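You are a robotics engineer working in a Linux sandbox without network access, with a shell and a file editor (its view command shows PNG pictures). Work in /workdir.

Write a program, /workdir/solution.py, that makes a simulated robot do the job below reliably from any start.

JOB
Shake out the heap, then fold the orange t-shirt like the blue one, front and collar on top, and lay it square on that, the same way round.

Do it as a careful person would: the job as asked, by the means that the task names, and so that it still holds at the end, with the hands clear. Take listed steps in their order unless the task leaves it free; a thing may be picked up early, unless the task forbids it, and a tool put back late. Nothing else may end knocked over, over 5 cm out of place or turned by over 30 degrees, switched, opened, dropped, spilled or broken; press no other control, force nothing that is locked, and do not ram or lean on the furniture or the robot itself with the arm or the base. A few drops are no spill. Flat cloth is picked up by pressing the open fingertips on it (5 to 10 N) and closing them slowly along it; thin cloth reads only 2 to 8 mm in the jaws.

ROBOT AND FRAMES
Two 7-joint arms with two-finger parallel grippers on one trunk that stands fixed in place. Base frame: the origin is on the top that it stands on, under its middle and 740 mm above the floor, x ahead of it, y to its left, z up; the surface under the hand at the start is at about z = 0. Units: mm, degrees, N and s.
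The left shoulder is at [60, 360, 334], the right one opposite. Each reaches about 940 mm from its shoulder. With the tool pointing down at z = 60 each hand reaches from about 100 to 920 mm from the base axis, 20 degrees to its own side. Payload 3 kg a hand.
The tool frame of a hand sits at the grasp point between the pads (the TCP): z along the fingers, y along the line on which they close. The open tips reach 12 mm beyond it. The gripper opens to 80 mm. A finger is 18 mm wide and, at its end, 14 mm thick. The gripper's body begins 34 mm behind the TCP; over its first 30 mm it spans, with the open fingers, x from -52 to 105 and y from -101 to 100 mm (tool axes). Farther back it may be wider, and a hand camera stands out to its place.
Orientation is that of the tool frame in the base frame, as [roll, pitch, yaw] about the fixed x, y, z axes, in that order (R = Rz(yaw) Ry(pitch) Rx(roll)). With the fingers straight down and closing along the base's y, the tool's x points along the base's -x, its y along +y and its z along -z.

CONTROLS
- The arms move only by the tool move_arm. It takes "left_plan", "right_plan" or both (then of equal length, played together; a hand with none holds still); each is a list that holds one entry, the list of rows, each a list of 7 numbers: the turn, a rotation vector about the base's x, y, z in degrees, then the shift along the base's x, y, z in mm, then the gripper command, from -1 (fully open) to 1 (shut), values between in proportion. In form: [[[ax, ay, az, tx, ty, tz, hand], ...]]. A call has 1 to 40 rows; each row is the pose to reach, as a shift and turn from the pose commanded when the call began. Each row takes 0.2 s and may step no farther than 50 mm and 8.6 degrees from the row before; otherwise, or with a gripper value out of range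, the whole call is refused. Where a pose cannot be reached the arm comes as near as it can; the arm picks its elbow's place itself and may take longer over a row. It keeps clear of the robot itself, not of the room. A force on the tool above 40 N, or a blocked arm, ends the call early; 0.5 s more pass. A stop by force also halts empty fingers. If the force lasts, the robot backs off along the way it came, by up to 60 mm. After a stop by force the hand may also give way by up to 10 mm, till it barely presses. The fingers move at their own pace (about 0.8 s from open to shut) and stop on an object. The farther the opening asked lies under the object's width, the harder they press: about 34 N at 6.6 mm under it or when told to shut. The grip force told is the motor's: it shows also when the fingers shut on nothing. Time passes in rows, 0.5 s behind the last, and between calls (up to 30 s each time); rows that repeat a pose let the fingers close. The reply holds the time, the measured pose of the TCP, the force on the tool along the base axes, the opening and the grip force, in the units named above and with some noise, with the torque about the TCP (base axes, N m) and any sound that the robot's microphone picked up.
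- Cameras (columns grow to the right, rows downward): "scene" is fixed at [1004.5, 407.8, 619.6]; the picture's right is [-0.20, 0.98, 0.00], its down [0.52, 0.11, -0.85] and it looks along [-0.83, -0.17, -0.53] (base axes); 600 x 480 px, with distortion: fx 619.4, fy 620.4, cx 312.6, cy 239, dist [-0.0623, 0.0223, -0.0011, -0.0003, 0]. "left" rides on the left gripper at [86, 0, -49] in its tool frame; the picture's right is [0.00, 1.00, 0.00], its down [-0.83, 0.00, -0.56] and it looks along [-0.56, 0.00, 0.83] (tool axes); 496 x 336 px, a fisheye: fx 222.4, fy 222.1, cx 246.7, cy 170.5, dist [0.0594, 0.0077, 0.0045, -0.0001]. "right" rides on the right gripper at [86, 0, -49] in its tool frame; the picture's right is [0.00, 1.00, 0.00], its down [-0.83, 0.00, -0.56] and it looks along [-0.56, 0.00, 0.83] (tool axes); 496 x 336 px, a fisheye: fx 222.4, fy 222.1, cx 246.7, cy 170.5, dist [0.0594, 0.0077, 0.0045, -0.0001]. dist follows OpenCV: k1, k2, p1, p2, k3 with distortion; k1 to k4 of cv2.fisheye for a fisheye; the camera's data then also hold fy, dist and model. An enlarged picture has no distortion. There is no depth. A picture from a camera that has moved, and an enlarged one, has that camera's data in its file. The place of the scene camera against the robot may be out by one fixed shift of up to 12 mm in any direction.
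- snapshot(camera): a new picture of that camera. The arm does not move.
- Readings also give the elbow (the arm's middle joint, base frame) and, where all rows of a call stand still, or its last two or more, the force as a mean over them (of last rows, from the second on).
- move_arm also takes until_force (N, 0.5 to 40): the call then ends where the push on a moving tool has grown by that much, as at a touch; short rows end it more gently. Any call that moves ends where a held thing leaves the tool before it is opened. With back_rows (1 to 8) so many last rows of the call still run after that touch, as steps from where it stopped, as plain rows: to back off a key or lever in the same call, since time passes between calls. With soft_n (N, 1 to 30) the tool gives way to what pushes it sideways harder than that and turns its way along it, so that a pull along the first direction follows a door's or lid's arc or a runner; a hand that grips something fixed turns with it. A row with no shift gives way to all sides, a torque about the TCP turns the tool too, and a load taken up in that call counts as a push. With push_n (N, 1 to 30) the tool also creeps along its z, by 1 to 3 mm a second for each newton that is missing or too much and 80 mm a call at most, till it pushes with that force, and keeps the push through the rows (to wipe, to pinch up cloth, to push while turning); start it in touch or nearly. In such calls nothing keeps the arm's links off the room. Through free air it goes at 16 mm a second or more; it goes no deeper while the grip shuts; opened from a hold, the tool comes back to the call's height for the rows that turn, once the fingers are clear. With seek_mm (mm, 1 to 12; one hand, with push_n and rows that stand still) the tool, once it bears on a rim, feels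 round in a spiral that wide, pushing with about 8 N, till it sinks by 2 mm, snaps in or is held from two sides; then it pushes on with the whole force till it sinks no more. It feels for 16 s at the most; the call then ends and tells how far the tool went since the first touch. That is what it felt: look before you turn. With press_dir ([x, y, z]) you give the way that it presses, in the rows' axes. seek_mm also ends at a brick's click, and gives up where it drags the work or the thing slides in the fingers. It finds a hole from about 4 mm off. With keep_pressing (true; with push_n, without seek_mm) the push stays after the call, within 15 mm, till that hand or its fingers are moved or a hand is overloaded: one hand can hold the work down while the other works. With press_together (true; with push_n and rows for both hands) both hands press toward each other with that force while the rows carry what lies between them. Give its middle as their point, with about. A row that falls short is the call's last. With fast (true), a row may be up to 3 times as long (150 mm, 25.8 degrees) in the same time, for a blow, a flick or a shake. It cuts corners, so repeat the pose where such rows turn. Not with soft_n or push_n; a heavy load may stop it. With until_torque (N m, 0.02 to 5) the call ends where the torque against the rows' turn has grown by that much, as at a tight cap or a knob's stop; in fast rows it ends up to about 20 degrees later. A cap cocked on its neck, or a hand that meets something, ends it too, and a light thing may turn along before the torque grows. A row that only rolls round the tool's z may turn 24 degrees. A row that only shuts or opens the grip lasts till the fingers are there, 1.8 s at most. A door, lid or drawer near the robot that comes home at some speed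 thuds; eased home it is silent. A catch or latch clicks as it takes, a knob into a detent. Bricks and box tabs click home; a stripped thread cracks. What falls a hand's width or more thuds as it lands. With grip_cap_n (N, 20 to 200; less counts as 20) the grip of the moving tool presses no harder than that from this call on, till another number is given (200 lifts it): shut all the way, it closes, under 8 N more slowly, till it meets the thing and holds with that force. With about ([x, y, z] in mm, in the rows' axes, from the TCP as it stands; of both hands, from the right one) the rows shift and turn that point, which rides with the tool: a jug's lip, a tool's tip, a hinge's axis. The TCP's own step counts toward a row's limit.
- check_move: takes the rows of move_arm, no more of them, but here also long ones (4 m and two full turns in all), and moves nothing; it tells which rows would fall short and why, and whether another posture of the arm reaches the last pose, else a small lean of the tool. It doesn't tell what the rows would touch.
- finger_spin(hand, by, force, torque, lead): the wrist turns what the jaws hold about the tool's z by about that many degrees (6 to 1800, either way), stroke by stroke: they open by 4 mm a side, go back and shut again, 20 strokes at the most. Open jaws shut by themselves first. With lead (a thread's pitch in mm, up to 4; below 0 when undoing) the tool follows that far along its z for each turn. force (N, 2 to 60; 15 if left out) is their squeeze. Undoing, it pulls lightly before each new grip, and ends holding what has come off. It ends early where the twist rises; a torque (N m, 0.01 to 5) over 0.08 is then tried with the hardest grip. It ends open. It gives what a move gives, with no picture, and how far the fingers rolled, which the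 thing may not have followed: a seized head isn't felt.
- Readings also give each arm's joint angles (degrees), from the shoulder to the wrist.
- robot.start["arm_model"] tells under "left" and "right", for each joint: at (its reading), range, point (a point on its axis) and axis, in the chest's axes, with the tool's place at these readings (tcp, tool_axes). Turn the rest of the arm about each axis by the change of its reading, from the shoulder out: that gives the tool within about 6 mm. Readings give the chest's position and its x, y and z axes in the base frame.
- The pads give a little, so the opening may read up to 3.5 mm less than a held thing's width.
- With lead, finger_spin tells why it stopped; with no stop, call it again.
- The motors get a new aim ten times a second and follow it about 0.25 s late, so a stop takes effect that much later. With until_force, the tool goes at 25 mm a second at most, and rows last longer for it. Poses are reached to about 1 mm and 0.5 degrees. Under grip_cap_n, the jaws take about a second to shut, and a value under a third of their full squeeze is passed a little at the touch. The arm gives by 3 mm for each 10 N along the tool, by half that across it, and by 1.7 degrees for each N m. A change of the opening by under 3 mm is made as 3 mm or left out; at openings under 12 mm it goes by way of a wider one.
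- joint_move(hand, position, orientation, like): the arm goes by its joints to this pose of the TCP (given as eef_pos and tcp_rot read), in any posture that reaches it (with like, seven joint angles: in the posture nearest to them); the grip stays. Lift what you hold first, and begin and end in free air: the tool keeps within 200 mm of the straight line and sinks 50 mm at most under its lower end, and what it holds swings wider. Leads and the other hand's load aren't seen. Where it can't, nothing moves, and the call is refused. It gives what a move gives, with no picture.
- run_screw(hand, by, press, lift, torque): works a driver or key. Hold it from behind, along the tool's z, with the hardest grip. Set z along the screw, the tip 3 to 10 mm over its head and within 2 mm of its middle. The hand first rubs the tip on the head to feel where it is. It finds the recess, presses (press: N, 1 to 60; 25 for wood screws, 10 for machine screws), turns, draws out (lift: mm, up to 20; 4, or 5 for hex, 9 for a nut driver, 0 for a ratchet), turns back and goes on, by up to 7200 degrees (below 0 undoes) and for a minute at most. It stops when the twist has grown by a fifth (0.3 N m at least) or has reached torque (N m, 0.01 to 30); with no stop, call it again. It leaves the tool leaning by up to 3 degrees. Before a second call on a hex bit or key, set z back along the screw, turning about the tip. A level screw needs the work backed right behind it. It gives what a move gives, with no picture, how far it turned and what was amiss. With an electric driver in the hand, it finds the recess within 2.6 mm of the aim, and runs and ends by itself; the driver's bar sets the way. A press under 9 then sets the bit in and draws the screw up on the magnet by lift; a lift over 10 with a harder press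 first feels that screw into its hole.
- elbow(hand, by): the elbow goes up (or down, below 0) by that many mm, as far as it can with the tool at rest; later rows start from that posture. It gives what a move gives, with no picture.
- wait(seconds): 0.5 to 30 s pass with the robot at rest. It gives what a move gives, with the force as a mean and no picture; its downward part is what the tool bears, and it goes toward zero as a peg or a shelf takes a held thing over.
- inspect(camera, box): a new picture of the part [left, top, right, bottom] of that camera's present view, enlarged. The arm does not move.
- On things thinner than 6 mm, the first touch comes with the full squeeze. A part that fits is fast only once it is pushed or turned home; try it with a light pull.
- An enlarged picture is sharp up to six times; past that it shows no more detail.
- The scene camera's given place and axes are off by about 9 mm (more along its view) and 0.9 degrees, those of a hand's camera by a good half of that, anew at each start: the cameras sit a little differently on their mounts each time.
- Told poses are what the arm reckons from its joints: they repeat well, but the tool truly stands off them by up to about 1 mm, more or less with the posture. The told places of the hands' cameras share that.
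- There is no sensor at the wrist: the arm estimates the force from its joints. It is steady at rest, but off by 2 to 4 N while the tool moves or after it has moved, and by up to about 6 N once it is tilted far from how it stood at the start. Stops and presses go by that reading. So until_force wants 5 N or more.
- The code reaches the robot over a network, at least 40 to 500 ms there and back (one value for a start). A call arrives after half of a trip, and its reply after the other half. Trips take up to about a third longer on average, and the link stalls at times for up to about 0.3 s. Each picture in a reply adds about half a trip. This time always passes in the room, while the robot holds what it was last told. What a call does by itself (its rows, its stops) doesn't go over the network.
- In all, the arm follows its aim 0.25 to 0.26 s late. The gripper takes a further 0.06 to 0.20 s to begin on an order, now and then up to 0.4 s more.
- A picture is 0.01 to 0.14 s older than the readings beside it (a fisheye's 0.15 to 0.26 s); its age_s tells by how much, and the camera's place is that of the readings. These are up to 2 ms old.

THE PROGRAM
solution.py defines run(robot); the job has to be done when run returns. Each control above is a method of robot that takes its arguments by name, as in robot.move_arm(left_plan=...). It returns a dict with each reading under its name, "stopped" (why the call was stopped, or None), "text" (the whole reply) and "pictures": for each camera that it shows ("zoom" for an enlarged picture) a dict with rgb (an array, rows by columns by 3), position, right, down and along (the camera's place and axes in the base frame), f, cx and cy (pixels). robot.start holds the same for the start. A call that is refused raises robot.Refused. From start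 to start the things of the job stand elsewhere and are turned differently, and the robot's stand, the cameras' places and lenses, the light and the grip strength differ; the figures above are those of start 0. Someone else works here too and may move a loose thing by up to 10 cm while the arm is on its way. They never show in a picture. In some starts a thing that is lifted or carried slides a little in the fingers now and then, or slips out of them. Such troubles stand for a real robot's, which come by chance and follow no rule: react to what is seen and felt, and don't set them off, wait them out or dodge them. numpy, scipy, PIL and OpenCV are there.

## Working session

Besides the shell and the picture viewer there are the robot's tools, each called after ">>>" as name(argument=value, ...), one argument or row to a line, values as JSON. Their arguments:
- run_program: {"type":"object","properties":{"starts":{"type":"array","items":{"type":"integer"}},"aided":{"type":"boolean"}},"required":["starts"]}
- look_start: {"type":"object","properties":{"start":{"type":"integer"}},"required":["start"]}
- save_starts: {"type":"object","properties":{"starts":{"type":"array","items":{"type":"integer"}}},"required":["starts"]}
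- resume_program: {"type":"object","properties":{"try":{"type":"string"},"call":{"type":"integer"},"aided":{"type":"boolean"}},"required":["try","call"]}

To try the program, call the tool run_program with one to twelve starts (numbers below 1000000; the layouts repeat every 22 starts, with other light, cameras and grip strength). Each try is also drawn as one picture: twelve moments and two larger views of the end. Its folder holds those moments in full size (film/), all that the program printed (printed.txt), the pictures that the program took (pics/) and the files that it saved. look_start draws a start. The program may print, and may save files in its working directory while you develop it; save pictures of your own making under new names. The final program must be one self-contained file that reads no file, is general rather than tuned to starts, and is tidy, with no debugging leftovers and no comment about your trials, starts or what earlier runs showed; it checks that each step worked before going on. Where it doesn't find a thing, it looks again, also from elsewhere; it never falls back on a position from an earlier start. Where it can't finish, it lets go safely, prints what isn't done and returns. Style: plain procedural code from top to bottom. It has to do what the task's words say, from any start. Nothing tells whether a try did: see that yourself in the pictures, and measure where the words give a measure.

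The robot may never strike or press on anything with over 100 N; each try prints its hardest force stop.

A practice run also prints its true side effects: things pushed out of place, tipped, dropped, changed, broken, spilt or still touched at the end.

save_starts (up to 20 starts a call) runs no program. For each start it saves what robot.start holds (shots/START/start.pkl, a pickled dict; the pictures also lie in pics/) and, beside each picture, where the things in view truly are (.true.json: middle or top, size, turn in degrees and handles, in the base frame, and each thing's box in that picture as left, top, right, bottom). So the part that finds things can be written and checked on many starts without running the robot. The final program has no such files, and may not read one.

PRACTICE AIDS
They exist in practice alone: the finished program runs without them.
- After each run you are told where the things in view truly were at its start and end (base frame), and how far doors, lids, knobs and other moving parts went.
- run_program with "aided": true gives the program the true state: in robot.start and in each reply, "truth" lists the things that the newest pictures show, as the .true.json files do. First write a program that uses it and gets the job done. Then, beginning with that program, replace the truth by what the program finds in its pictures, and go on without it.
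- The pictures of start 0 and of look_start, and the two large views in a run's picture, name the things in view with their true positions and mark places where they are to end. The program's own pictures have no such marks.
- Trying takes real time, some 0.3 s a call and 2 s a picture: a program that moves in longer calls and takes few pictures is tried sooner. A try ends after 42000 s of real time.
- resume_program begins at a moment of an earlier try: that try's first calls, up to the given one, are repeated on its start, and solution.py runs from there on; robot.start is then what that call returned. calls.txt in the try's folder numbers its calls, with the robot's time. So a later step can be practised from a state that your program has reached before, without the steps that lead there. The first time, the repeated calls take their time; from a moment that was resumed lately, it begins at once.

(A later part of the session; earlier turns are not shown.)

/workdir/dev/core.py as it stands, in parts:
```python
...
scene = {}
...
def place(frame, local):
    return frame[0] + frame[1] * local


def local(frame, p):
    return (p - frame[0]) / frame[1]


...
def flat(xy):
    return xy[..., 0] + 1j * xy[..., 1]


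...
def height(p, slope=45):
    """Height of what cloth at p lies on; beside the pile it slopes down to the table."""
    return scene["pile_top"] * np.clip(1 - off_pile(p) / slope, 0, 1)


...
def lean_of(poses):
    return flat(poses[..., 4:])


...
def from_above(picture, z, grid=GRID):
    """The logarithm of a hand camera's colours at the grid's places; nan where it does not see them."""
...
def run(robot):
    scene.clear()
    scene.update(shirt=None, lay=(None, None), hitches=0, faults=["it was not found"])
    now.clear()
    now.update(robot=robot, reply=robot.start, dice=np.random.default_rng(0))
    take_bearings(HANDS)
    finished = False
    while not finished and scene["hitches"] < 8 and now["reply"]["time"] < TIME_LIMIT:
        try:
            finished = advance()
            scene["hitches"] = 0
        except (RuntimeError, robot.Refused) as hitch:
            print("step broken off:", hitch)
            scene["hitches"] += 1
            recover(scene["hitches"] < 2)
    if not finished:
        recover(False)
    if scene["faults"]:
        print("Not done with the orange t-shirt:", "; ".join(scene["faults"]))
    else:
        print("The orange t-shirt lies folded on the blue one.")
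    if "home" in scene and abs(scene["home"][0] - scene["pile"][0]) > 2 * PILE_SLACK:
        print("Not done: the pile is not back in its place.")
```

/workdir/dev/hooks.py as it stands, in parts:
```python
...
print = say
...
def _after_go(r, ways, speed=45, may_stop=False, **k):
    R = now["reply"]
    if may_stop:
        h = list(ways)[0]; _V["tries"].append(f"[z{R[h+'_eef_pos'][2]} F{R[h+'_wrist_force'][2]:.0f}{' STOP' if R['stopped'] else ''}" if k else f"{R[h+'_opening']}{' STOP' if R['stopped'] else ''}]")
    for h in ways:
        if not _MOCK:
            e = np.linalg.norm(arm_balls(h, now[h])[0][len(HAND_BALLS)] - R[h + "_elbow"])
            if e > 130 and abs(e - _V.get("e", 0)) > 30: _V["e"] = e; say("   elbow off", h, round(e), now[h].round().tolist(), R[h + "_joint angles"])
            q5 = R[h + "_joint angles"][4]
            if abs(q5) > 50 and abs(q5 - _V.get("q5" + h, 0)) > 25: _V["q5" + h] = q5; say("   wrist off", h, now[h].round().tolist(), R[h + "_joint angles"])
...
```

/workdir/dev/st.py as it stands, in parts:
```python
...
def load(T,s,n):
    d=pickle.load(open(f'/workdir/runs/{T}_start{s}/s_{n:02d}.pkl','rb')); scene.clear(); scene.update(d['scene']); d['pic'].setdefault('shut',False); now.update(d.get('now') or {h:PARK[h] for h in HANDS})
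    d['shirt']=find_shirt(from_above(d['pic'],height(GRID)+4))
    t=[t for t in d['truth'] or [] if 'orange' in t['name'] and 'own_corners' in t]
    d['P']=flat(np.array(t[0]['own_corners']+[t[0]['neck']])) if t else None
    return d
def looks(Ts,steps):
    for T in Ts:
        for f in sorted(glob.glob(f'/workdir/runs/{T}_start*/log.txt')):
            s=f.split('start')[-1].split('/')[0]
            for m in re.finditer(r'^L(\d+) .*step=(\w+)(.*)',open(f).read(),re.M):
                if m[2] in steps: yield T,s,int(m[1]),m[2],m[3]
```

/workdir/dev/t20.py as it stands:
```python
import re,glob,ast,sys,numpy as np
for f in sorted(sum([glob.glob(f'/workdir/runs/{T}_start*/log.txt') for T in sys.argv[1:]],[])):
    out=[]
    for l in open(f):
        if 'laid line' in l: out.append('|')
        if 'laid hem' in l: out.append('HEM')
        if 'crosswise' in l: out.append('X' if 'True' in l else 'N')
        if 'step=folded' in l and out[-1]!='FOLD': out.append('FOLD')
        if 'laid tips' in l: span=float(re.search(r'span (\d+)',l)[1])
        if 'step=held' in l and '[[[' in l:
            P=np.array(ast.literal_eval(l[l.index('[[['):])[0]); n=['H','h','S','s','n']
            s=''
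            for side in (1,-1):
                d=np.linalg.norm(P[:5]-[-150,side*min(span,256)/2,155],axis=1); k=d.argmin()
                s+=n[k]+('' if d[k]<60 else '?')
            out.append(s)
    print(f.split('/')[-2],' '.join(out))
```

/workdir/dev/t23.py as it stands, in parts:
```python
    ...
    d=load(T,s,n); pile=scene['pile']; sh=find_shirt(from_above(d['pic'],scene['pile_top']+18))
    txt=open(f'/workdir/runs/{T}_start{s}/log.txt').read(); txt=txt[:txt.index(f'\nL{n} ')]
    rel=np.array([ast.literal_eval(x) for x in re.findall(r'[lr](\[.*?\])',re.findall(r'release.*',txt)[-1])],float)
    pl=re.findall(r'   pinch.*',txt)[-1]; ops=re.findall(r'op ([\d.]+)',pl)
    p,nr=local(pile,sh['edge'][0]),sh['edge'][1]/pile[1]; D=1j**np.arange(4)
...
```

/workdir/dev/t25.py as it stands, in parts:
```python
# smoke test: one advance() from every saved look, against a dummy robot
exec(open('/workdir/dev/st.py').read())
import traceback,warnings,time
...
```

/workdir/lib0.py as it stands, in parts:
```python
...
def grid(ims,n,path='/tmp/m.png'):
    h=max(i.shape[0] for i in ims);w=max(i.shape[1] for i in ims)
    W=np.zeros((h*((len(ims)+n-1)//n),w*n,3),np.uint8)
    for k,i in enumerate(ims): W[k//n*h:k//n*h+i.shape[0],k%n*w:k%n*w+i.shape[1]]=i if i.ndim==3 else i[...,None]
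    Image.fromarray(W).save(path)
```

>>> run_program(
  starts=[1277,1279,1281,1282,1284,1286,1288,1290,1291,1293,1294,1295],
  aided=true,
)

```text
start 1277: the program ran to its end; ended at 622 s after 283 calls; force stops 2, the hardest at 40 N; side effects: toddler pile was pushed out of place; picture: runs/069_start1277/film.png
truly, at the start (base frame, mm): orange t-shirt middle [390.0, -398.0, 33.0], its own corners (two of the hem, then the upper outer ends) [[303.0, -340.0, 3.0], [352.0, -414.0, 1.0], [372.0, -496.0, 4.0], [444.0, -313.0, 1.0]], the middle of its top edge [478.0, -447.0, 11.0], 23% lying open; folded blue t-shirt middle [181.0, -566.0, 30.0], turned 58.0 degrees; folded yellow t-shirt middle [171.0, -570.0, 10.0], turned 56.0 degrees
truly, at the end (base frame, mm): orange t-shirt middle [196.0, 25.0, 13.0], its own corners (two of the hem, then the upper outer ends) [[323.0, 158.0, 4.0], [301.0, -122.0, 2.0], [169.0, -123.0, 6.0], [165.0, 183.0, 21.0]], the middle of its top edge [233.0, 31.0, 12.0], 46% lying open; folded blue t-shirt middle [364.0, -310.0, 30.0], turned 101.0 degrees; folded yellow t-shirt middle [359.0, -312.0, 10.0], turned 101.0 degrees

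start 1279: the program ran to its end; ended at 628 s after 261 calls; force stops 1, the hardest at 47 N; side effects: toddler pile was pushed out of place; toddler tee is still touched; picture: runs/069_start1279/film.png
truly, at the start (base frame, mm): orange t-shirt middle [188.0, 156.0, 33.0], its own corners (two of the hem, then the upper outer ends) [[152.0, 58.0, 3.0], [213.0, 123.0, 1.0], [288.0, 161.0, 4.0], [93.0, 189.0, 1.0]], the middle of its top edge [216.0, 253.0, 11.0], 23% lying open; folded blue t-shirt middle [394.0, 11.0, 30.0], turned 151.0 degrees; folded yellow t-shirt middle [398.0, 2.0, 10.0], turned 148.0 degrees
truly, at the end (base frame, mm): orange t-shirt middle [311.0, 151.0, 23.0], its own corners (two of the hem, then the upper outer ends) [[314.0, 95.0, 2.0], [315.0, 199.0, 2.0], [292.0, 132.0, 18.0], [327.0, 60.0, 1.0]], the middle of its top edge [287.0, 99.0, 2.0], 22% lying open; folded yellow t-shirt middle [485.0, 0.0, 10.0], turned 152.0 degrees; folded blue t-shirt middle [484.0, 9.0, 30.0], turned 152.0 degrees; sewing board middle [228.0, -185.0, -157.0], turned -135.0 degrees; brick play board middle [228.0, -185.0, -271.0], turned -135.0 degrees

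start 1281: the program ran to its end; ended at 712 s after 292 calls; force stops 0; side effects: none; picture: runs/069_start1281/film.png
truly, at the start (base frame, mm): orange t-shirt middle [339.0, 199.0, 33.0], its own corners (two of the hem, then the upper outer ends) [[306.0, 101.0, 3.0], [365.0, 168.0, 1.0], [438.0, 208.0, 4.0], [243.0, 228.0, 1.0]], the middle of its top edge [363.0, 297.0, 11.0], 23% lying open; folded blue t-shirt middle [514.0, -11.0, 30.0], turned 128.0 degrees; folded yellow t-shirt middle [514.0, -18.0, 10.0], turned 126.0 degrees
truly, at the end (base frame, mm): orange t-shirt middle [243.0, -14.0, 15.0], its own corners (two of the hem, then the upper outer ends) [[339.0, -160.0, 2.0], [368.0, 129.0, 2.0], [216.0, 136.0, 7.0], [259.0, -167.0, 1.0]], the middle of its top edge [250.0, -17.0, 6.0], 46% lying open; folded blue t-shirt middle [529.0, -4.0, 30.0], turned 132.0 degrees; folded yellow t-shirt middle [524.0, -13.0, 10.0], turned 128.0 degrees

start 1282: the program ran to its end; ended at 764 s after 368 calls; force stops 0; side effects: none; picture: runs/069_start1282/film.png
truly, at the start (base frame, mm): orange t-shirt middle [367.0, 222.0, 33.0], its own corners (two of the hem, then the upper outer ends) [[318.0, 130.0, 3.0], [387.0, 186.0, 1.0], [467.0, 213.0, 4.0], [278.0, 268.0, 1.0]], the middle of its top edge [409.0, 314.0, 11.0], 23% lying open; folded blue t-shirt middle [513.0, -7.0, 30.0], turned 146.0 degrees; folded yellow t-shirt middle [517.0, -17.0, 10.0], turned 144.0 degrees
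truly, at the end (base frame, mm): orange t-shirt middle [516.0, 12.0, 57.0], its own corners (two of the hem, then the upper outer ends) [[500.0, -64.0, 48.0], [421.0, -17.0, 64.0], [502.0, -6.0, 63.0], [512.0, 2.0, 55.0]], the middle of its top edge [456.0, -70.0, 42.0], 27% lying open; folded blue t-shirt middle [508.0, 2.0, 30.0], turned 145.0 degrees; folded yellow t-shirt middle [512.0, -5.0, 10.0], turned 143.0 degrees

start 1284: the program ran to its end; ended at 692 s after 319 calls; force stops 0; side effects: none; picture: runs/069_start1284/film.png
truly, at the start (base frame, mm): orange t-shirt middle [369.0, 369.0, 33.0], its own corners (two of the hem, then the upper outer ends) [[306.0, 287.0, 3.0], [384.0, 330.0, 1.0], [466.0, 344.0, 4.0], [289.0, 429.0, 1.0]], the middle of its top edge [426.0, 453.0, 11.0], 23% lying open; folded blue t-shirt middle [547.0, 167.0, 30.0], turned 141.0 degrees; folded yellow t-shirt middle [549.0, 157.0, 10.0], turned 138.0 degrees
truly, at the end (base frame, mm): orange t-shirt middle [278.0, -23.0, 15.0], its own corners (two of the hem, then the upper outer ends) [[381.0, -164.0, 1.0], [407.0, 112.0, 10.0], [267.0, 139.0, 7.0], [257.0, -122.0, 52.0]], the middle of its top edge [303.0, -16.0, 6.0], 47% lying open; folded blue t-shirt middle [559.0, 178.0, 30.0], turned 142.0 degrees; folded yellow t-shirt middle [562.0, 168.0, 10.0], turned 140.0 degrees

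start 1286: the program ran to its end; ended at 435 s after 197 calls; force stops 0; side effects: none; picture: runs/069_start1286/film.png
truly, at the start (base frame, mm): orange t-shirt middle [363.0, 434.0, 33.0], its own corners (two of the hem, then the upper outer ends) [[416.0, 344.0, 3.0], [404.0, 433.0, 1.0], [422.0, 515.0, 4.0], [277.0, 381.0, 1.0]], the middle of its top edge [305.0, 517.0, 11.0], 23% lying open; folded blue t-shirt middle [584.0, 299.0, 30.0], turned 175.0 degrees; folded yellow t-shirt middle [589.0, 294.0, 10.0], turned 172.0 degrees
truly, at the end (base frame, mm): orange t-shirt middle [595.0, 318.0, 57.0], its own corners (two of the hem, then the upper outer ends) [[644.0, 238.0, 46.0], [557.0, 254.0, 54.0], [586.0, 314.0, 54.0], [590.0, 288.0, 46.0]], the middle of its top edge [612.0, 216.0, 42.0], 27% lying open; folded blue t-shirt middle [590.0, 303.0, 30.0], turned -177.0 degrees

start 1288: the program ran to its end; ended at 500 s after 223 calls; force stops 0; side effects: none; picture: runs/069_start1288/film.png
truly, at the start (base frame, mm): orange t-shirt middle [284.0, 293.0, 33.0], its own corners (two of the hem, then the upper outer ends) [[216.0, 214.0, 3.0], [296.0, 253.0, 1.0], [380.0, 263.0, 4.0], [207.0, 356.0, 1.0]], the middle of its top edge [345.0, 374.0, 11.0], 23% lying open; folded blue t-shirt middle [415.0, 55.0, 30.0], turned 143.0 degrees; folded yellow t-shirt middle [418.0, 45.0, 10.0], turned 140.0 degrees
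truly, at the end (base frame, mm): orange t-shirt middle [433.0, 62.0, 57.0], its own corners (two of the hem, then the upper outer ends) [[417.0, 13.0, 43.0], [360.0, 59.0, 46.0], [413.0, -13.0, 47.0], [411.0, 54.0, 50.0]], the middle of its top edge [374.0, -37.0, 36.0], 29% lying open; folded blue t-shirt middle [424.0, 58.0, 30.0], turned 140.0 degrees

start 1290: the program ran to its end; ended at 624 s after 276 calls; force stops 0; side effects: toddler pile was pushed out of place; toddler tee is still touched; picture: runs/069_start1290/film.png
truly, at the start (base frame, mm): orange t-shirt middle [321.0, 176.0, 33.0], its own corners (two of the hem, then the upper outer ends) [[246.0, 104.0, 3.0], [329.0, 135.0, 1.0], [413.0, 136.0, 4.0], [250.0, 247.0, 1.0]], the middle of its top edge [389.0, 250.0, 11.0], 23% lying open; folded blue t-shirt middle [488.0, -26.0, 30.0], turned 135.0 degrees; folded yellow t-shirt middle [488.0, -34.0, 10.0], turned 133.0 degrees
truly, at the end (base frame, mm): orange t-shirt middle [350.0, 135.0, 18.0], its own corners (two of the hem, then the upper outer ends) [[244.0, 10.0, 12.0], [260.0, 73.0, 33.0], [363.0, 197.0, 22.0], [330.0, 4.0, 14.0]], the middle of its top edge [449.0, 147.0, 2.0], 29% lying open; sewing board middle [369.0, -185.0, -157.0], turned -135.0 degrees; folded blue t-shirt middle [573.0, 35.0, 30.0], turned 146.0 degrees; folded yellow t-shirt middle [577.0, 26.0, 10.0], turned 144.0 degrees; brick play board middle [369.0, -185.0, -271.0], turned -135.0 degrees

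start 1291: the program ran to its end; ended at 771 s after 371 calls; force stops 0; side effects: toddler pile was pushed out of place; toddler tee is still touched; picture: runs/069_start1291/film.png
truly, at the start (base frame, mm): orange t-shirt middle [311.0, 314.0, 33.0], its own corners (two of the hem, then the upper outer ends) [[241.0, 237.0, 3.0], [321.0, 274.0, 1.0], [405.0, 282.0, 4.0], [235.0, 380.0, 1.0]], the middle of its top edge [373.0, 394.0, 11.0], 23% lying open; folded blue t-shirt middle [465.0, 72.0, 30.0], turned 132.0 degrees; folded yellow t-shirt middle [464.0, 65.0, 10.0], turned 129.0 degrees
truly, at the end (base frame, mm): orange t-shirt middle [531.0, 184.0, 57.0], its own corners (two of the hem, then the upper outer ends) [[529.0, 124.0, 45.0], [453.0, 151.0, 41.0], [538.0, 116.0, 55.0], [523.0, 178.0, 58.0]], the middle of its top edge [492.0, 86.0, 43.0], 26% lying open; folded blue t-shirt middle [520.0, 174.0, 30.0], turned 151.0 degrees; folded yellow t-shirt middle [522.0, 169.0, 10.0], turned 150.0 degrees; sewing board middle [334.0, -79.0, -157.0], turned -135.0 degrees; brick play board middle [334.0, -79.0, -271.0], turned -135.0 degrees

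start 1293: the program ran to its end; ended at 733 s after 356 calls; force stops 0; side effects: toddler pile was pushed out of place; toddler tee is still touched; picture: runs/069_start1293/film.png
truly, at the start (base frame, mm): orange t-shirt middle [537.0, -342.0, 33.0], its own corners (two of the hem, then the upper outer ends) [[450.0, -286.0, 3.0], [499.0, -360.0, 1.0], [520.0, -441.0, 4.0], [590.0, -257.0, 1.0]], the middle of its top edge [625.0, -392.0, 11.0], 23% lying open; folded blue t-shirt middle [362.0, -539.0, 30.0], turned 47.0 degrees; folded yellow t-shirt middle [354.0, -538.0, 10.0], turned 44.0 degrees
truly, at the end (base frame, mm): orange t-shirt middle [619.0, -274.0, 52.0], its own corners (two of the hem, then the upper outer ends) [[531.0, -223.0, 42.0], [638.0, -185.0, 45.0], [614.0, -274.0, 66.0], [611.0, -298.0, 51.0]], the middle of its top edge [573.0, -187.0, 54.0], 27% lying open; folded blue t-shirt middle [584.0, -248.0, 30.0], turned 37.0 degrees; folded yellow t-shirt middle [579.0, -243.0, 10.0], turned 36.0 degrees

start 1294: the program ran to its end; ended at 536 s after 246 calls; force stops 0; side effects: none; picture: runs/069_start1294/film.png
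truly, at the start (base frame, mm): orange t-shirt middle [422.0, 274.0, 33.0], its own corners (two of the hem, then the upper outer ends) [[389.0, 176.0, 3.0], [448.0, 242.0, 1.0], [522.0, 283.0, 4.0], [326.0, 304.0, 1.0]], the middle of its top edge [447.0, 372.0, 11.0], 23% lying open; folded blue t-shirt middle [594.0, 64.0, 30.0], turned 136.0 degrees; folded yellow t-shirt middle [594.0, 56.0, 10.0], turned 134.0 degrees
truly, at the end (base frame, mm): orange t-shirt middle [606.0, 82.0, 58.0], its own corners (two of the hem, then the upper outer ends) [[591.0, 16.0, 45.0], [548.0, 67.0, 46.0], [584.0, 145.0, 49.0], [552.0, 39.0, 49.0]], the middle of its top edge [518.0, 7.0, 42.0], 28% lying open; folded blue t-shirt middle [596.0, 64.0, 30.0], turned 136.0 degrees

start 1295: the program ran to its end; ended at 704 s after 311 calls; force stops 0; side effects: toddler pile was pushed out of place; picture: runs/069_start1295/film.png
truly, at the start (base frame, mm): orange t-shirt middle [345.0, 123.0, 33.0], its own corners (two of the hem, then the upper outer ends) [[270.0, 50.0, 3.0], [353.0, 82.0, 1.0], [437.0, 84.0, 4.0], [273.0, 193.0, 1.0]], the middle of its top edge [412.0, 198.0, 11.0], 23% lying open; folded blue t-shirt middle [527.0, -7.0, 30.0], turned 139.0 degrees; folded yellow t-shirt middle [527.0, -16.0, 10.0], turned 136.0 degrees
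truly, at the end (base frame, mm): orange t-shirt middle [601.0, 92.0, 58.0], its own corners (two of the hem, then the upper outer ends) [[623.0, 15.0, 51.0], [529.0, 47.0, 46.0], [574.0, 80.0, 62.0], [612.0, 51.0, 50.0]], the middle of its top edge [532.0, -1.0, 29.0], 29% lying open; folded blue t-shirt middle [603.0, 90.0, 30.0], turned 158.0 degrees; folded yellow t-shirt middle [609.0, 80.0, 10.0], turned 156.0 degrees
```

```bash
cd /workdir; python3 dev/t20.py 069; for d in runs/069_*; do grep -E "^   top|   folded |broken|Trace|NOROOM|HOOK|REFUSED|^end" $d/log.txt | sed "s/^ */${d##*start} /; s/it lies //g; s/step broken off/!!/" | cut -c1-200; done
```

```text
069_start1277 | hs Ss | HS sS | HS sS
069_start1279 | HS sS HEM X | SH Ss HEM FOLD |
069_start1281 | | sS HEM X | SH Ss HEM FOLD | h?s H?s h?s Ss
069_start1282 | SH Ss HEM FOLD | | Hn? sn? HEM X | hs Ss HEM FOLD
069_start1284 | SH Ss HEM FOLD | | Hn H?n h?n Hn | | | HS sS HEM X | hs Ss
069_start1286 | SH Ss HEM FOLD
069_start1288 | | sh? sS HEM X | SH Ss HEM FOLD
069_start1290 | | sh sS HEM X | SH? n?H? ns? nh | nh nH nh s?h | | | | |
069_start1291 | SH Ss HEM FOLD | | sS HEM X | SH Ss HEM FOLD
069_start1293 | hs Ss HEM FOLD | | nH? sH? sH? SH? | SH Ss HEM FOLD
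069_start1294 | nh nH? sH? sS | sS sS? HEM X | SH Ss HEM FOLD
069_start1295 | Ss HEM FOLD | | SH Ss HEM FOLD
1277 !!: stopped in row 14 (right hand): the force on the tool passed its limit at 40 N (the readings are from after the stop); the commanded pose is now the measured one
1277 !!: stopped in row 14 (right hand): the force on the tool passed its limit at 40 N (the readings are from after the stop); the commanded pose is now the measured one
1277 end t=622 c=283 real=4944
1279 top (15,3)@-0 True [[161, 169, 159], [190, 182, 172]]
1279 top (18,1)@0 True [[163, 193, 173], [128, 145, 163]]
1279 !!: the right hand holds no cloth
1279 folded ["off the pile's edges"] size [220. 183.] jut [ 9. 10.  5.  5.] edges [29. -2. -6.  8.] at (11,-5)@-6 print (-24,6)
1279 end t=628 c=261 real=7350
1281 top (13,5)@0 True [[127, 152, 160], [174, 196, 176]]
1281 top (13,1)@-2 True [[164, 194, 183], [187, 200, 183]]
1281 !!: the right hand holds no cloth
1281 !!: the right hand holds no cloth
1281 end t=712 c=292 real=8895
1282 top (17,1)@-1 True [[148, 205, 193], [187, 203, 187]]
1282 folded ["its size differs from the blue one's", 'a part of it sticks out', "off the pile's edges"] size [211. 244.] jut [15. 15. 20. 52.] edges [-7. 15. 23. 42.] at (-8,4)@-3 print (-42,-8)
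1282 !!: the left hand holds no cloth
1282 top (19,-17)@-3 True [[169, 201, 185], [158, 190, 179]]
1282 top (29,8)@1 True [[151, 183, 210], [144, 169, 164]]
1282 folded OK size [182. 184.] jut [13.  8. 13.  3.] edges [ -3.   7. -16.  -3.] at (6,2)@0 print (-46,4)
1282 folded OK size [204. 182.] jut [10.  8.  4.  7.] edges [11.  4. -7. -2.] at (6,2)@0 print (-35,9)
1282 end t=764 c=368 real=8633
1284 top (26,-6)@-2 True [[141, 165, 195], [134, 156, 162]]
1284 folded ["off the pile's edges"] size [200. 191.] jut [10. 11.  2. 14.] edges [-11.  16.  23.  -3.] at (-21,7)@8 print (-37,8)
1284 top (6,9)@2 True [[144, 195, 177], [174, 165, 149]]
1284 end t=692 c=319 real=9108
1286 top (9,-11)@-3 True [[180, 223, 212], [170, 228, 216]]
1286 !!: the right hand holds no cloth
1286 !!: stopped in row 7 (left hand): the arm was blocked (arm near the other arm); the commanded pose is now the measured one
1286 folded OK size [201. 177.] jut [8. 3. 6. 7.] edges [-7. 15.  7. -3.] at (-12,12)@8 print (-38,3)
1286 folded OK size [200. 176.] jut [7. 3. 6. 5.] edges [-5. 16.  7. -4.] at (-12,12)@8 print (-36,4)
1286 end t=434 c=197 real=3945
1288 top (19,-3)@-0 True [[144, 162, 172], [153, 187, 191]]
1288 top (15,3)@-1 True [[191, 187, 183], [190, 207, 187]]
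1288 folded OK size [206. 187.] jut [12. 11. 11.  6.] edges [10. 15. -5. -8.] at (5,7)@2 print (-35,0)
1288 folded OK size [214. 187.] jut [11.  8.  2.  9.] edges [18. 12. -3. -5.] at (5,7)@2 print (-25,2)
1288 end t=499 c=223 real=5600
1290 top (10,-22)@-3 True [[188, 173, 160], [153, 192, 167]]
1290 end t=624 c=276 real=8759
1291 top (11,-4)@-2 True [[146, 182, 164], [195, 202, 186]]
1291 !!: the left hand holds no cloth
1291 !!: a hand fell short
1291 !!: a hand fell short
1291 top (23,-7)@-1 True [[163, 185, 184], [158, 198, 179]]
1291 top (21,-15)@-3 True [[156, 202, 192], [130, 152, 176]]
1291 folded ["its size differs from the blue one's", 'a part of it sticks out', "off the pile's edges"] size [230. 183.] jut [11. 13. 22.  8.] edges [ 5. 12. 24. -9.] at (-8,6)@6 print (-34,9)
1291 end t=771 c=371 real=8640
1293 top (13,10)@0 True [[154, 221, 211], [150, 205, 199]]
1293 folded ['askew', "off the pile's edges"] size [194. 175.] jut [9. 2. 4. 3.] edges [-24. -12.  30.  22.] at (-27,-15)@-11 print (-43,-11)
1293 top (27,-2)@-2 True [[140, 184, 180], [130, 155, 176]]
1293 folded ['askew', "off the pile's edges"] size [190. 199.] jut [7. 3. 3. 7.] edges [-34.   8.  39.  22.] at (-35,-8)@-11 print (-43,-1)
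1293 end t=732 c=356 real=8370
1294 top (7,16)@2 True [[183, 189, 177], [166, 205, 195]]
1294 top (12,-4)@-2 True [[152, 167, 184], [201, 189, 179]]
1294 folded OK size [211. 190.] jut [ 9.  8.  2. 14.] edges [-1. -1. 12. 11.] at (-11,-1)@-1 print (-25,8)
1294 end t=536 c=246 real=6945
1295 top (26,11)@1 True [[136, 147, 156], [133, 156, 158]]
1295 folded ['a part of it sticks out'] size [204. 188.] jut [12. 22. 24. 15.] edges [11. 11. -0. -2.] at (17,1)@-8 print (-45,7)
1295 top (21,-19)@-4 True [[175, 186, 187], [141, 169, 186]]
1295 !!: the right hand holds no cloth
1295 folded ["its size differs from the blue one's", 'a part of it sticks out', 'its collar is out of place', 'askew', "off the pile's edges"] size [197. 269.] jut [13. 12. 13. 82.] edges [12.  7. 25.
1295 !!: the left hand holds no cloth
1295 end t=704 c=311 real=7864
```

```bash
cd /workdir && python3 dev/t22.py 069 >/dev/null; python3 dev/t23.py 069 | sed 's/np.float64//g'
```

```text
1279 on 41 neck -3 hem [-61. -62.] top [(-13.0), (-6.0)] fold [-172. -154.] turn 61 ops 7.0 4.0 | hands -69 tilt -24 edges [112  80  91  85] fold-hand -22 daisy (-12+4j) ang -6
1282 on 40 neck -6 hem [ 3. 18.] top [(15.0), (7.0)] fold [-165. -171.] turn 30 ops 6.1 4.1 | hands -71 tilt -6 edges [81 90 97 85] fold-hand -27 daisy (-50-3j) ang -3
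1282 on 40 neck -3 hem [-13.  14.] top [(11.0), (0.0)] fold [-167. -172.] turn 33 ops 6.4 4.9 | hands -72 tilt -3 edges [84 89 72 85] fold-hand 1 daisy (-40+5j) ang 0
1284 on 41 neck -5 hem [-4.  1.] top [(7.0), (9.0)] fold [-164. -177.] turn 25 ops 5.1 7.5 | hands -72 tilt -5 edges [ 72  89 115  77] fold-hand -43 daisy (-58+10j) ang 8
1286 on 0 neck -4 hem [ -9. -18.] top [(-2.0), (-4.0)] fold [-188. -192.] turn 94 ops 7.0 7.2 | hands -76 tilt -7 edges [ 82  95 105  71] fold-hand -29 daisy (-49+10j) ang 8
1288 on 41 neck 5 hem [-21. -20.] top [(-10.0), (-4.0)] fold [-178. -182.] turn 32 ops 6.2 7.4 | hands -77 tilt -13 edges [98 91 86 79] fold-hand -9 daisy (-29+6j) ang 2
1291 on 41 neck -4 hem [-16.  -7.] top [(7.0), (-9.0)] fold [-179. -177.] turn 34 ops 4.0 6.3 | hands -76 tilt -9 edges [ 91  87 105  74] fold-hand -29 daisy (-43+11j) ang 6
1293 on 0 neck -10 hem [6. 6.] top [(6.0), (0.0)] fold [-186. -192.] turn -75 ops 6.8 7.2 | hands -75 tilt 5 edges [ 66  69 117 102] fold-hand -42 daisy (-72-18j) ang -11
1293 on 39 neck -8 hem [ -66. -105.] top [(-12.0), (-19.0)] fold [-174. -173.] turn -11 ops 7.7 8.9 | hands -73 tilt 8 edges [ 53  87 125  99] fold-hand -52 daisy (-78-1j) ang -11
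1294 on 41 neck -5 hem [-20. -13.] top [(-7.0), (-4.0)] fold [-175. -170.] turn 32 ops 6.9 5.3 | hands -74 tilt -13 edges [ 88  83 110  84] fold-hand -37 daisy (-35+8j) ang -1
1295 on 41 neck -5 hem [ -5. -13.] top [(-15.0), (3.0)] fold [-173. -163.] turn 49 ops 4.0 4.3 | hands -75 tilt -9 edges [103  69  66  72] fold-hand 9 daisy (-27+14j) ang -8
1295 on 41 neck -2 hem [-10.  -4.] top [(0.0), (-7.0)] fold [-171. -158.] turn 58 ops 6.2 3.6 | hands -70 tilt -10 edges [100  82  80  86] fold-hand -11 daisy (-30-8j) ang -17
```

View /tmp/m.png

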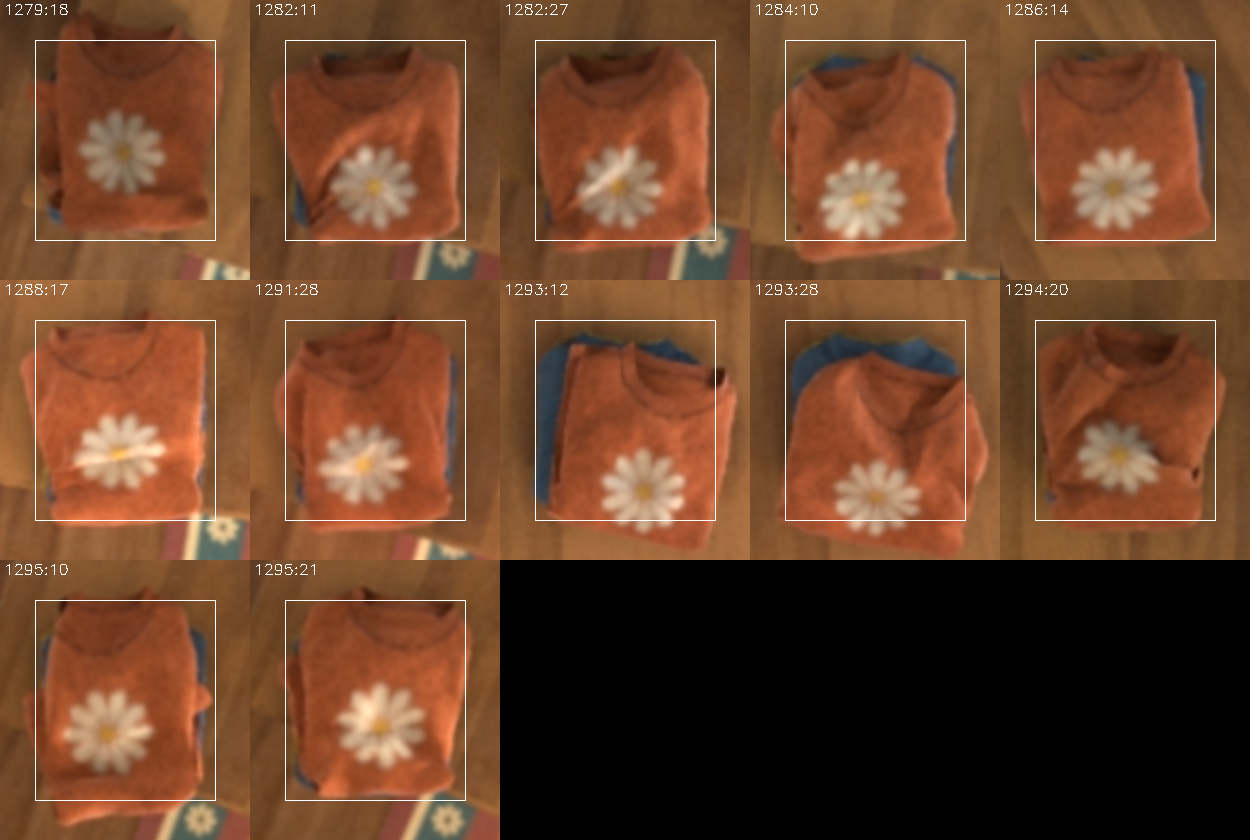

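```bash
cd /workdir; python3 - <<'EOF'
import re,glob,numpy as np
for T in ('062','068','069'):
    R=[np.array([[0,0]]+[[int(m[1]),int(m[2])] for m in re.finditer(r't=(\d+) c=\d+ real=(\d+)',open(f).read())]) for f in sorted(glob.glob(f'runs/{T}_*/log.txt'))]
    e=np.arange(0,max(r[-1,1] for r in R),600)
    print(T,' '.join(f"{sum(r[-1,1]>a+300 for r in R)}:{600/sum(np.interp(a+600,r[:,1],r[:,0])-np.interp(a,r[:,1],r[:,0]) for r in R):.2f}" for a in e))
EOF
for s in 1279 1281 1282 1286 1291 1295; do grep -B1 -A1 "broken" runs/069_start$s/log.txt | grep -v "^--" | sed "s/^ */$s /" | awk '/recover/{print substr($0,1,330);next} /broken/{next} {print substr($0,1,110)}'; done; uptime
```

```text
062 12:0.51 12:0.42 12:0.59 6:0.83 2:1.85 1:10.18
068 10:0.58 10:0.59 10:0.65 5:0.96 5:1.21 3:2.47
069 12:0.62 12:1.50 12:0.92 12:0.88 12:1.13 12:1.21 12:1.17 11:1.00 10:0.97 9:1.29 9:1.53 9:1.34 7:1.34 6:2.07 3:2.86 0:42.72
1279 elbow off left 286 [313.0, 67.0, 21.0, -93.0, -5.0, 13.0, 46.0] [146.7, -50.5, -122.1, 149.5, -109.5, 30.
1279 recover t=502 c=210 l[336, 66, 18, -93, -5, 13] op 6.9 r[329, -69, 21, 87, -7, -16] op 45.8 ['[z21.1 F2', '[z18.9 F4', '[z21.8 F-0', '[z18.8 F0', '[z22.1 F0', '[z18.1 F-1', '[z21.8 F1', '[z17.4 F1']
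1281 widths [[92, 83, 83, 77, 0, 0, 0, 0, 0, 0, 0], [89, 90, 93, 87, 0, 0, 0, 0, 0, 0, 0]] [[[-10, -4, 75], [4
1281 recover t=499 c=202 l[381, 69, 17, -87, -7, 10] op 5.0 r[389, -70, 22, 93, -5, -10] op 45.8 ['[z20.3 F2', '[z18.4 F3', '[z34.5 F0 STOP', '[z31.2 F-0 STOP', '[z20.3 F0', '[z17.8 F0', '[z20.4 F1', '[z17.2 F1']
1281 elbow off left 173 [529.0, 85.0, 79.0, -48.0, 9.0, 26.0, 0.0] [-32.6, 43.8, 54.0, 129.5, -16.1, 24.9, -19
1281 recover t=545 c=224 l[529, 85, 79, -48, 9, 26] op 6.2 r[615, -11, 79, 132, 27, 7] op 0.0 ['[z20.8 F2', '[z17.7 F3', '[z46.4 F1 STOP', '[z42.9 F1']
1282 folding it anew: its size differs from the blue one's; a part of it sticks out; it lies off the pile's ed
1282 recover t=318 c=159 l[561, 276, 17, -60, 0, 0] op 40.0 r[460, -570, 340, 50, 0, 0] op 49.9 ['[z15.7 F1', '[z14.5 F-2', '[z15.5 F1', '[z13.9 F-0', '[z15.1 F1', '[z13.5 F-1']
1286 pinch t=200 c=91 r[577, -6, 14, 147, 0, 0] op 1.9 l[316, 70, 15, -33, 0, 0] op 3.5 [z15.5 F2 [z15.0 F2 [z
1286 recover t=203 c=92 l[280, 15, 30, -33, 0, 0] op 3.4 r[468, -190, 30, 147, 0, 0] op 0.0 ['[z15.5 F2', '[z15.0 F2', '[z16.5 F2', '[z16.2 F3']
1286 pile (544,177)@-119 [([543.0, 175.0, 30.0], 151.0), ([544.0, 175.0, 10.0], 149.0)]
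1286 recover t=348 c=155 l[430, -51, 83, -122, 0, 12] op 45.4 r[358, -169, 86, 58, -10, -8] op 45.8 []
1291 widths [[75, 80, 87, 92, 94, 96, 95, 97, 93, 95, 92], [91, 86, 78, 76, 77, 78, 76, 74, 75, 70, 68]] [[[-3
1291 recover t=302 c=149 l[170, 79, 18, -62, 0, 0] op 28.1 r[232, -35, 16, 118, 0, 0] op 2.6 ['[z16.7 F4', '[z16.7 F4', '[z16.6 F4', '[z16.6 F7', '[z16.5 F6', '[z16.3 F8', '[z16.7 F1', '[z16.7 F3']
1291 TEXT n: row 5 (row 5: joint 6 at its end (1 is at the shoulder); short by 17.0 mm and 2.0 degrees) right_
1291 recover t=367 c=179 l[359, 190, 156, -62, -1, 8] op 6.3 r[428, 68, 173, 119, 6, -11] op 5.3 ['[z20.2 F0', '[z18.4 F6', '[z21.6 F-0', '[z18.8 F3']
1291 TEXT row 1 (row 1: joint 6, 7 at its end (1 is at the shoulder); short by 53.0 mm and 2.0 degrees) right_
1291 recover t=374 c=184 l[359, 190, 159, -62, -1, 8] op 6.3 r[460, -570, 340, 50, 0, 0] op 34.3 ['[z20.2 F0', '[z18.4 F6', '[z21.6 F-0', '[z18.8 F3']
1295 widths [[85, 78, 76, 79, 0, 0, 0, 0, 0, 0, 0], [90, 84, 86, 77, 0, 0, 0, 0, 0, 0, 0]] [[[-2, -9, 49], [-5
1295 recover t=614 c=267 l[442, 114, 18, -78, -9, 14] op 5.9 r[458, -16, 21, 102, -2, -17] op 45.4 ['[z22.1 F-1', '[z19.1 F2', '[z21.7 F3', '[z18.5 F0', '[z21.5 F2', '[z17.1 F0', '[z21.8 F3', '[z17.2 F2 STOP']
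1295 folding it anew: its size differs from the blue one's; a part of it sticks out; its collar is out of plac
1295 recover t=700 c=308 l[538, 232, 17, -60, 0, 0] op 40.0 r[460, -570, 341, 50, 0, 0] op 50.1 ['[z15.8 F-1', '[z14.3 F1', '[z15.6 F-2', '[z13.5 F0', '[z15.4 F1', '[z13.3 F-0']
 22:42:51 up 14:49,  0 users,  load average: 0.34, 0.12, 0.04
```

```bash
cd /workdir && sed -i 's/ if k else f"{R\[h+/ if "until_force" in k else f"{R[h+/' dev/hooks.py && cat > dev/hv.py <<'EOF'
# half-folded shirts with the clamp that followed
exec(open('/workdir/dev/st.py').read())
import ast
sys.path.insert(0,'/workdir'); from lib0 import grid
IM=[]
for T,s,n,step,rest in looks(sys.argv[1].split(','),('half',)):
    d=load(T,s,n); fr=scene['lay'][1]
    txt=open(f'/workdir/runs/{T}_start{s}/log.txt').read(); txt=txt[txt.index(f'\nL{n} '):]
    m=re.search(r'   (pinch|recover).*',txt)
    if not m: continue
    H=np.array([ast.literal_eval(x) for x in re.findall(r' [lr](\[.*?\])',m[0])],float); ops=re.findall(r'op ([\d.]+)',m[0])
    g=place(fr,(30-np.arange(250))[:,None]+1j*(112-np.arange(224))); im=np.clip(np.exp(np.nan_to_num(from_above(d['pic'],height(g)+15,g))),0,255); im=np.clip(im*200/np.median(im[100:180,60:160,0]),0,255).astype('u1')
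    for p in local(fr,flat(H)): cv2.rectangle(im,(int(112-p.imag-9),int(30-p.real)),(int(112-p.imag+9),int(30-p.real+46)),(0,255,255),1)
    cv2.putText(im,f'{s} {" ".join(ops)} '+' '.join(f'{(l/fr[1]).imag:.0f}' for l in lean_of(H)),(3,14),0,.45,(255,255,255),1); IM.append(im)
grid(IM,7)
EOF
python3 dev/hv.py 068,069
```

```text
(no output)
```

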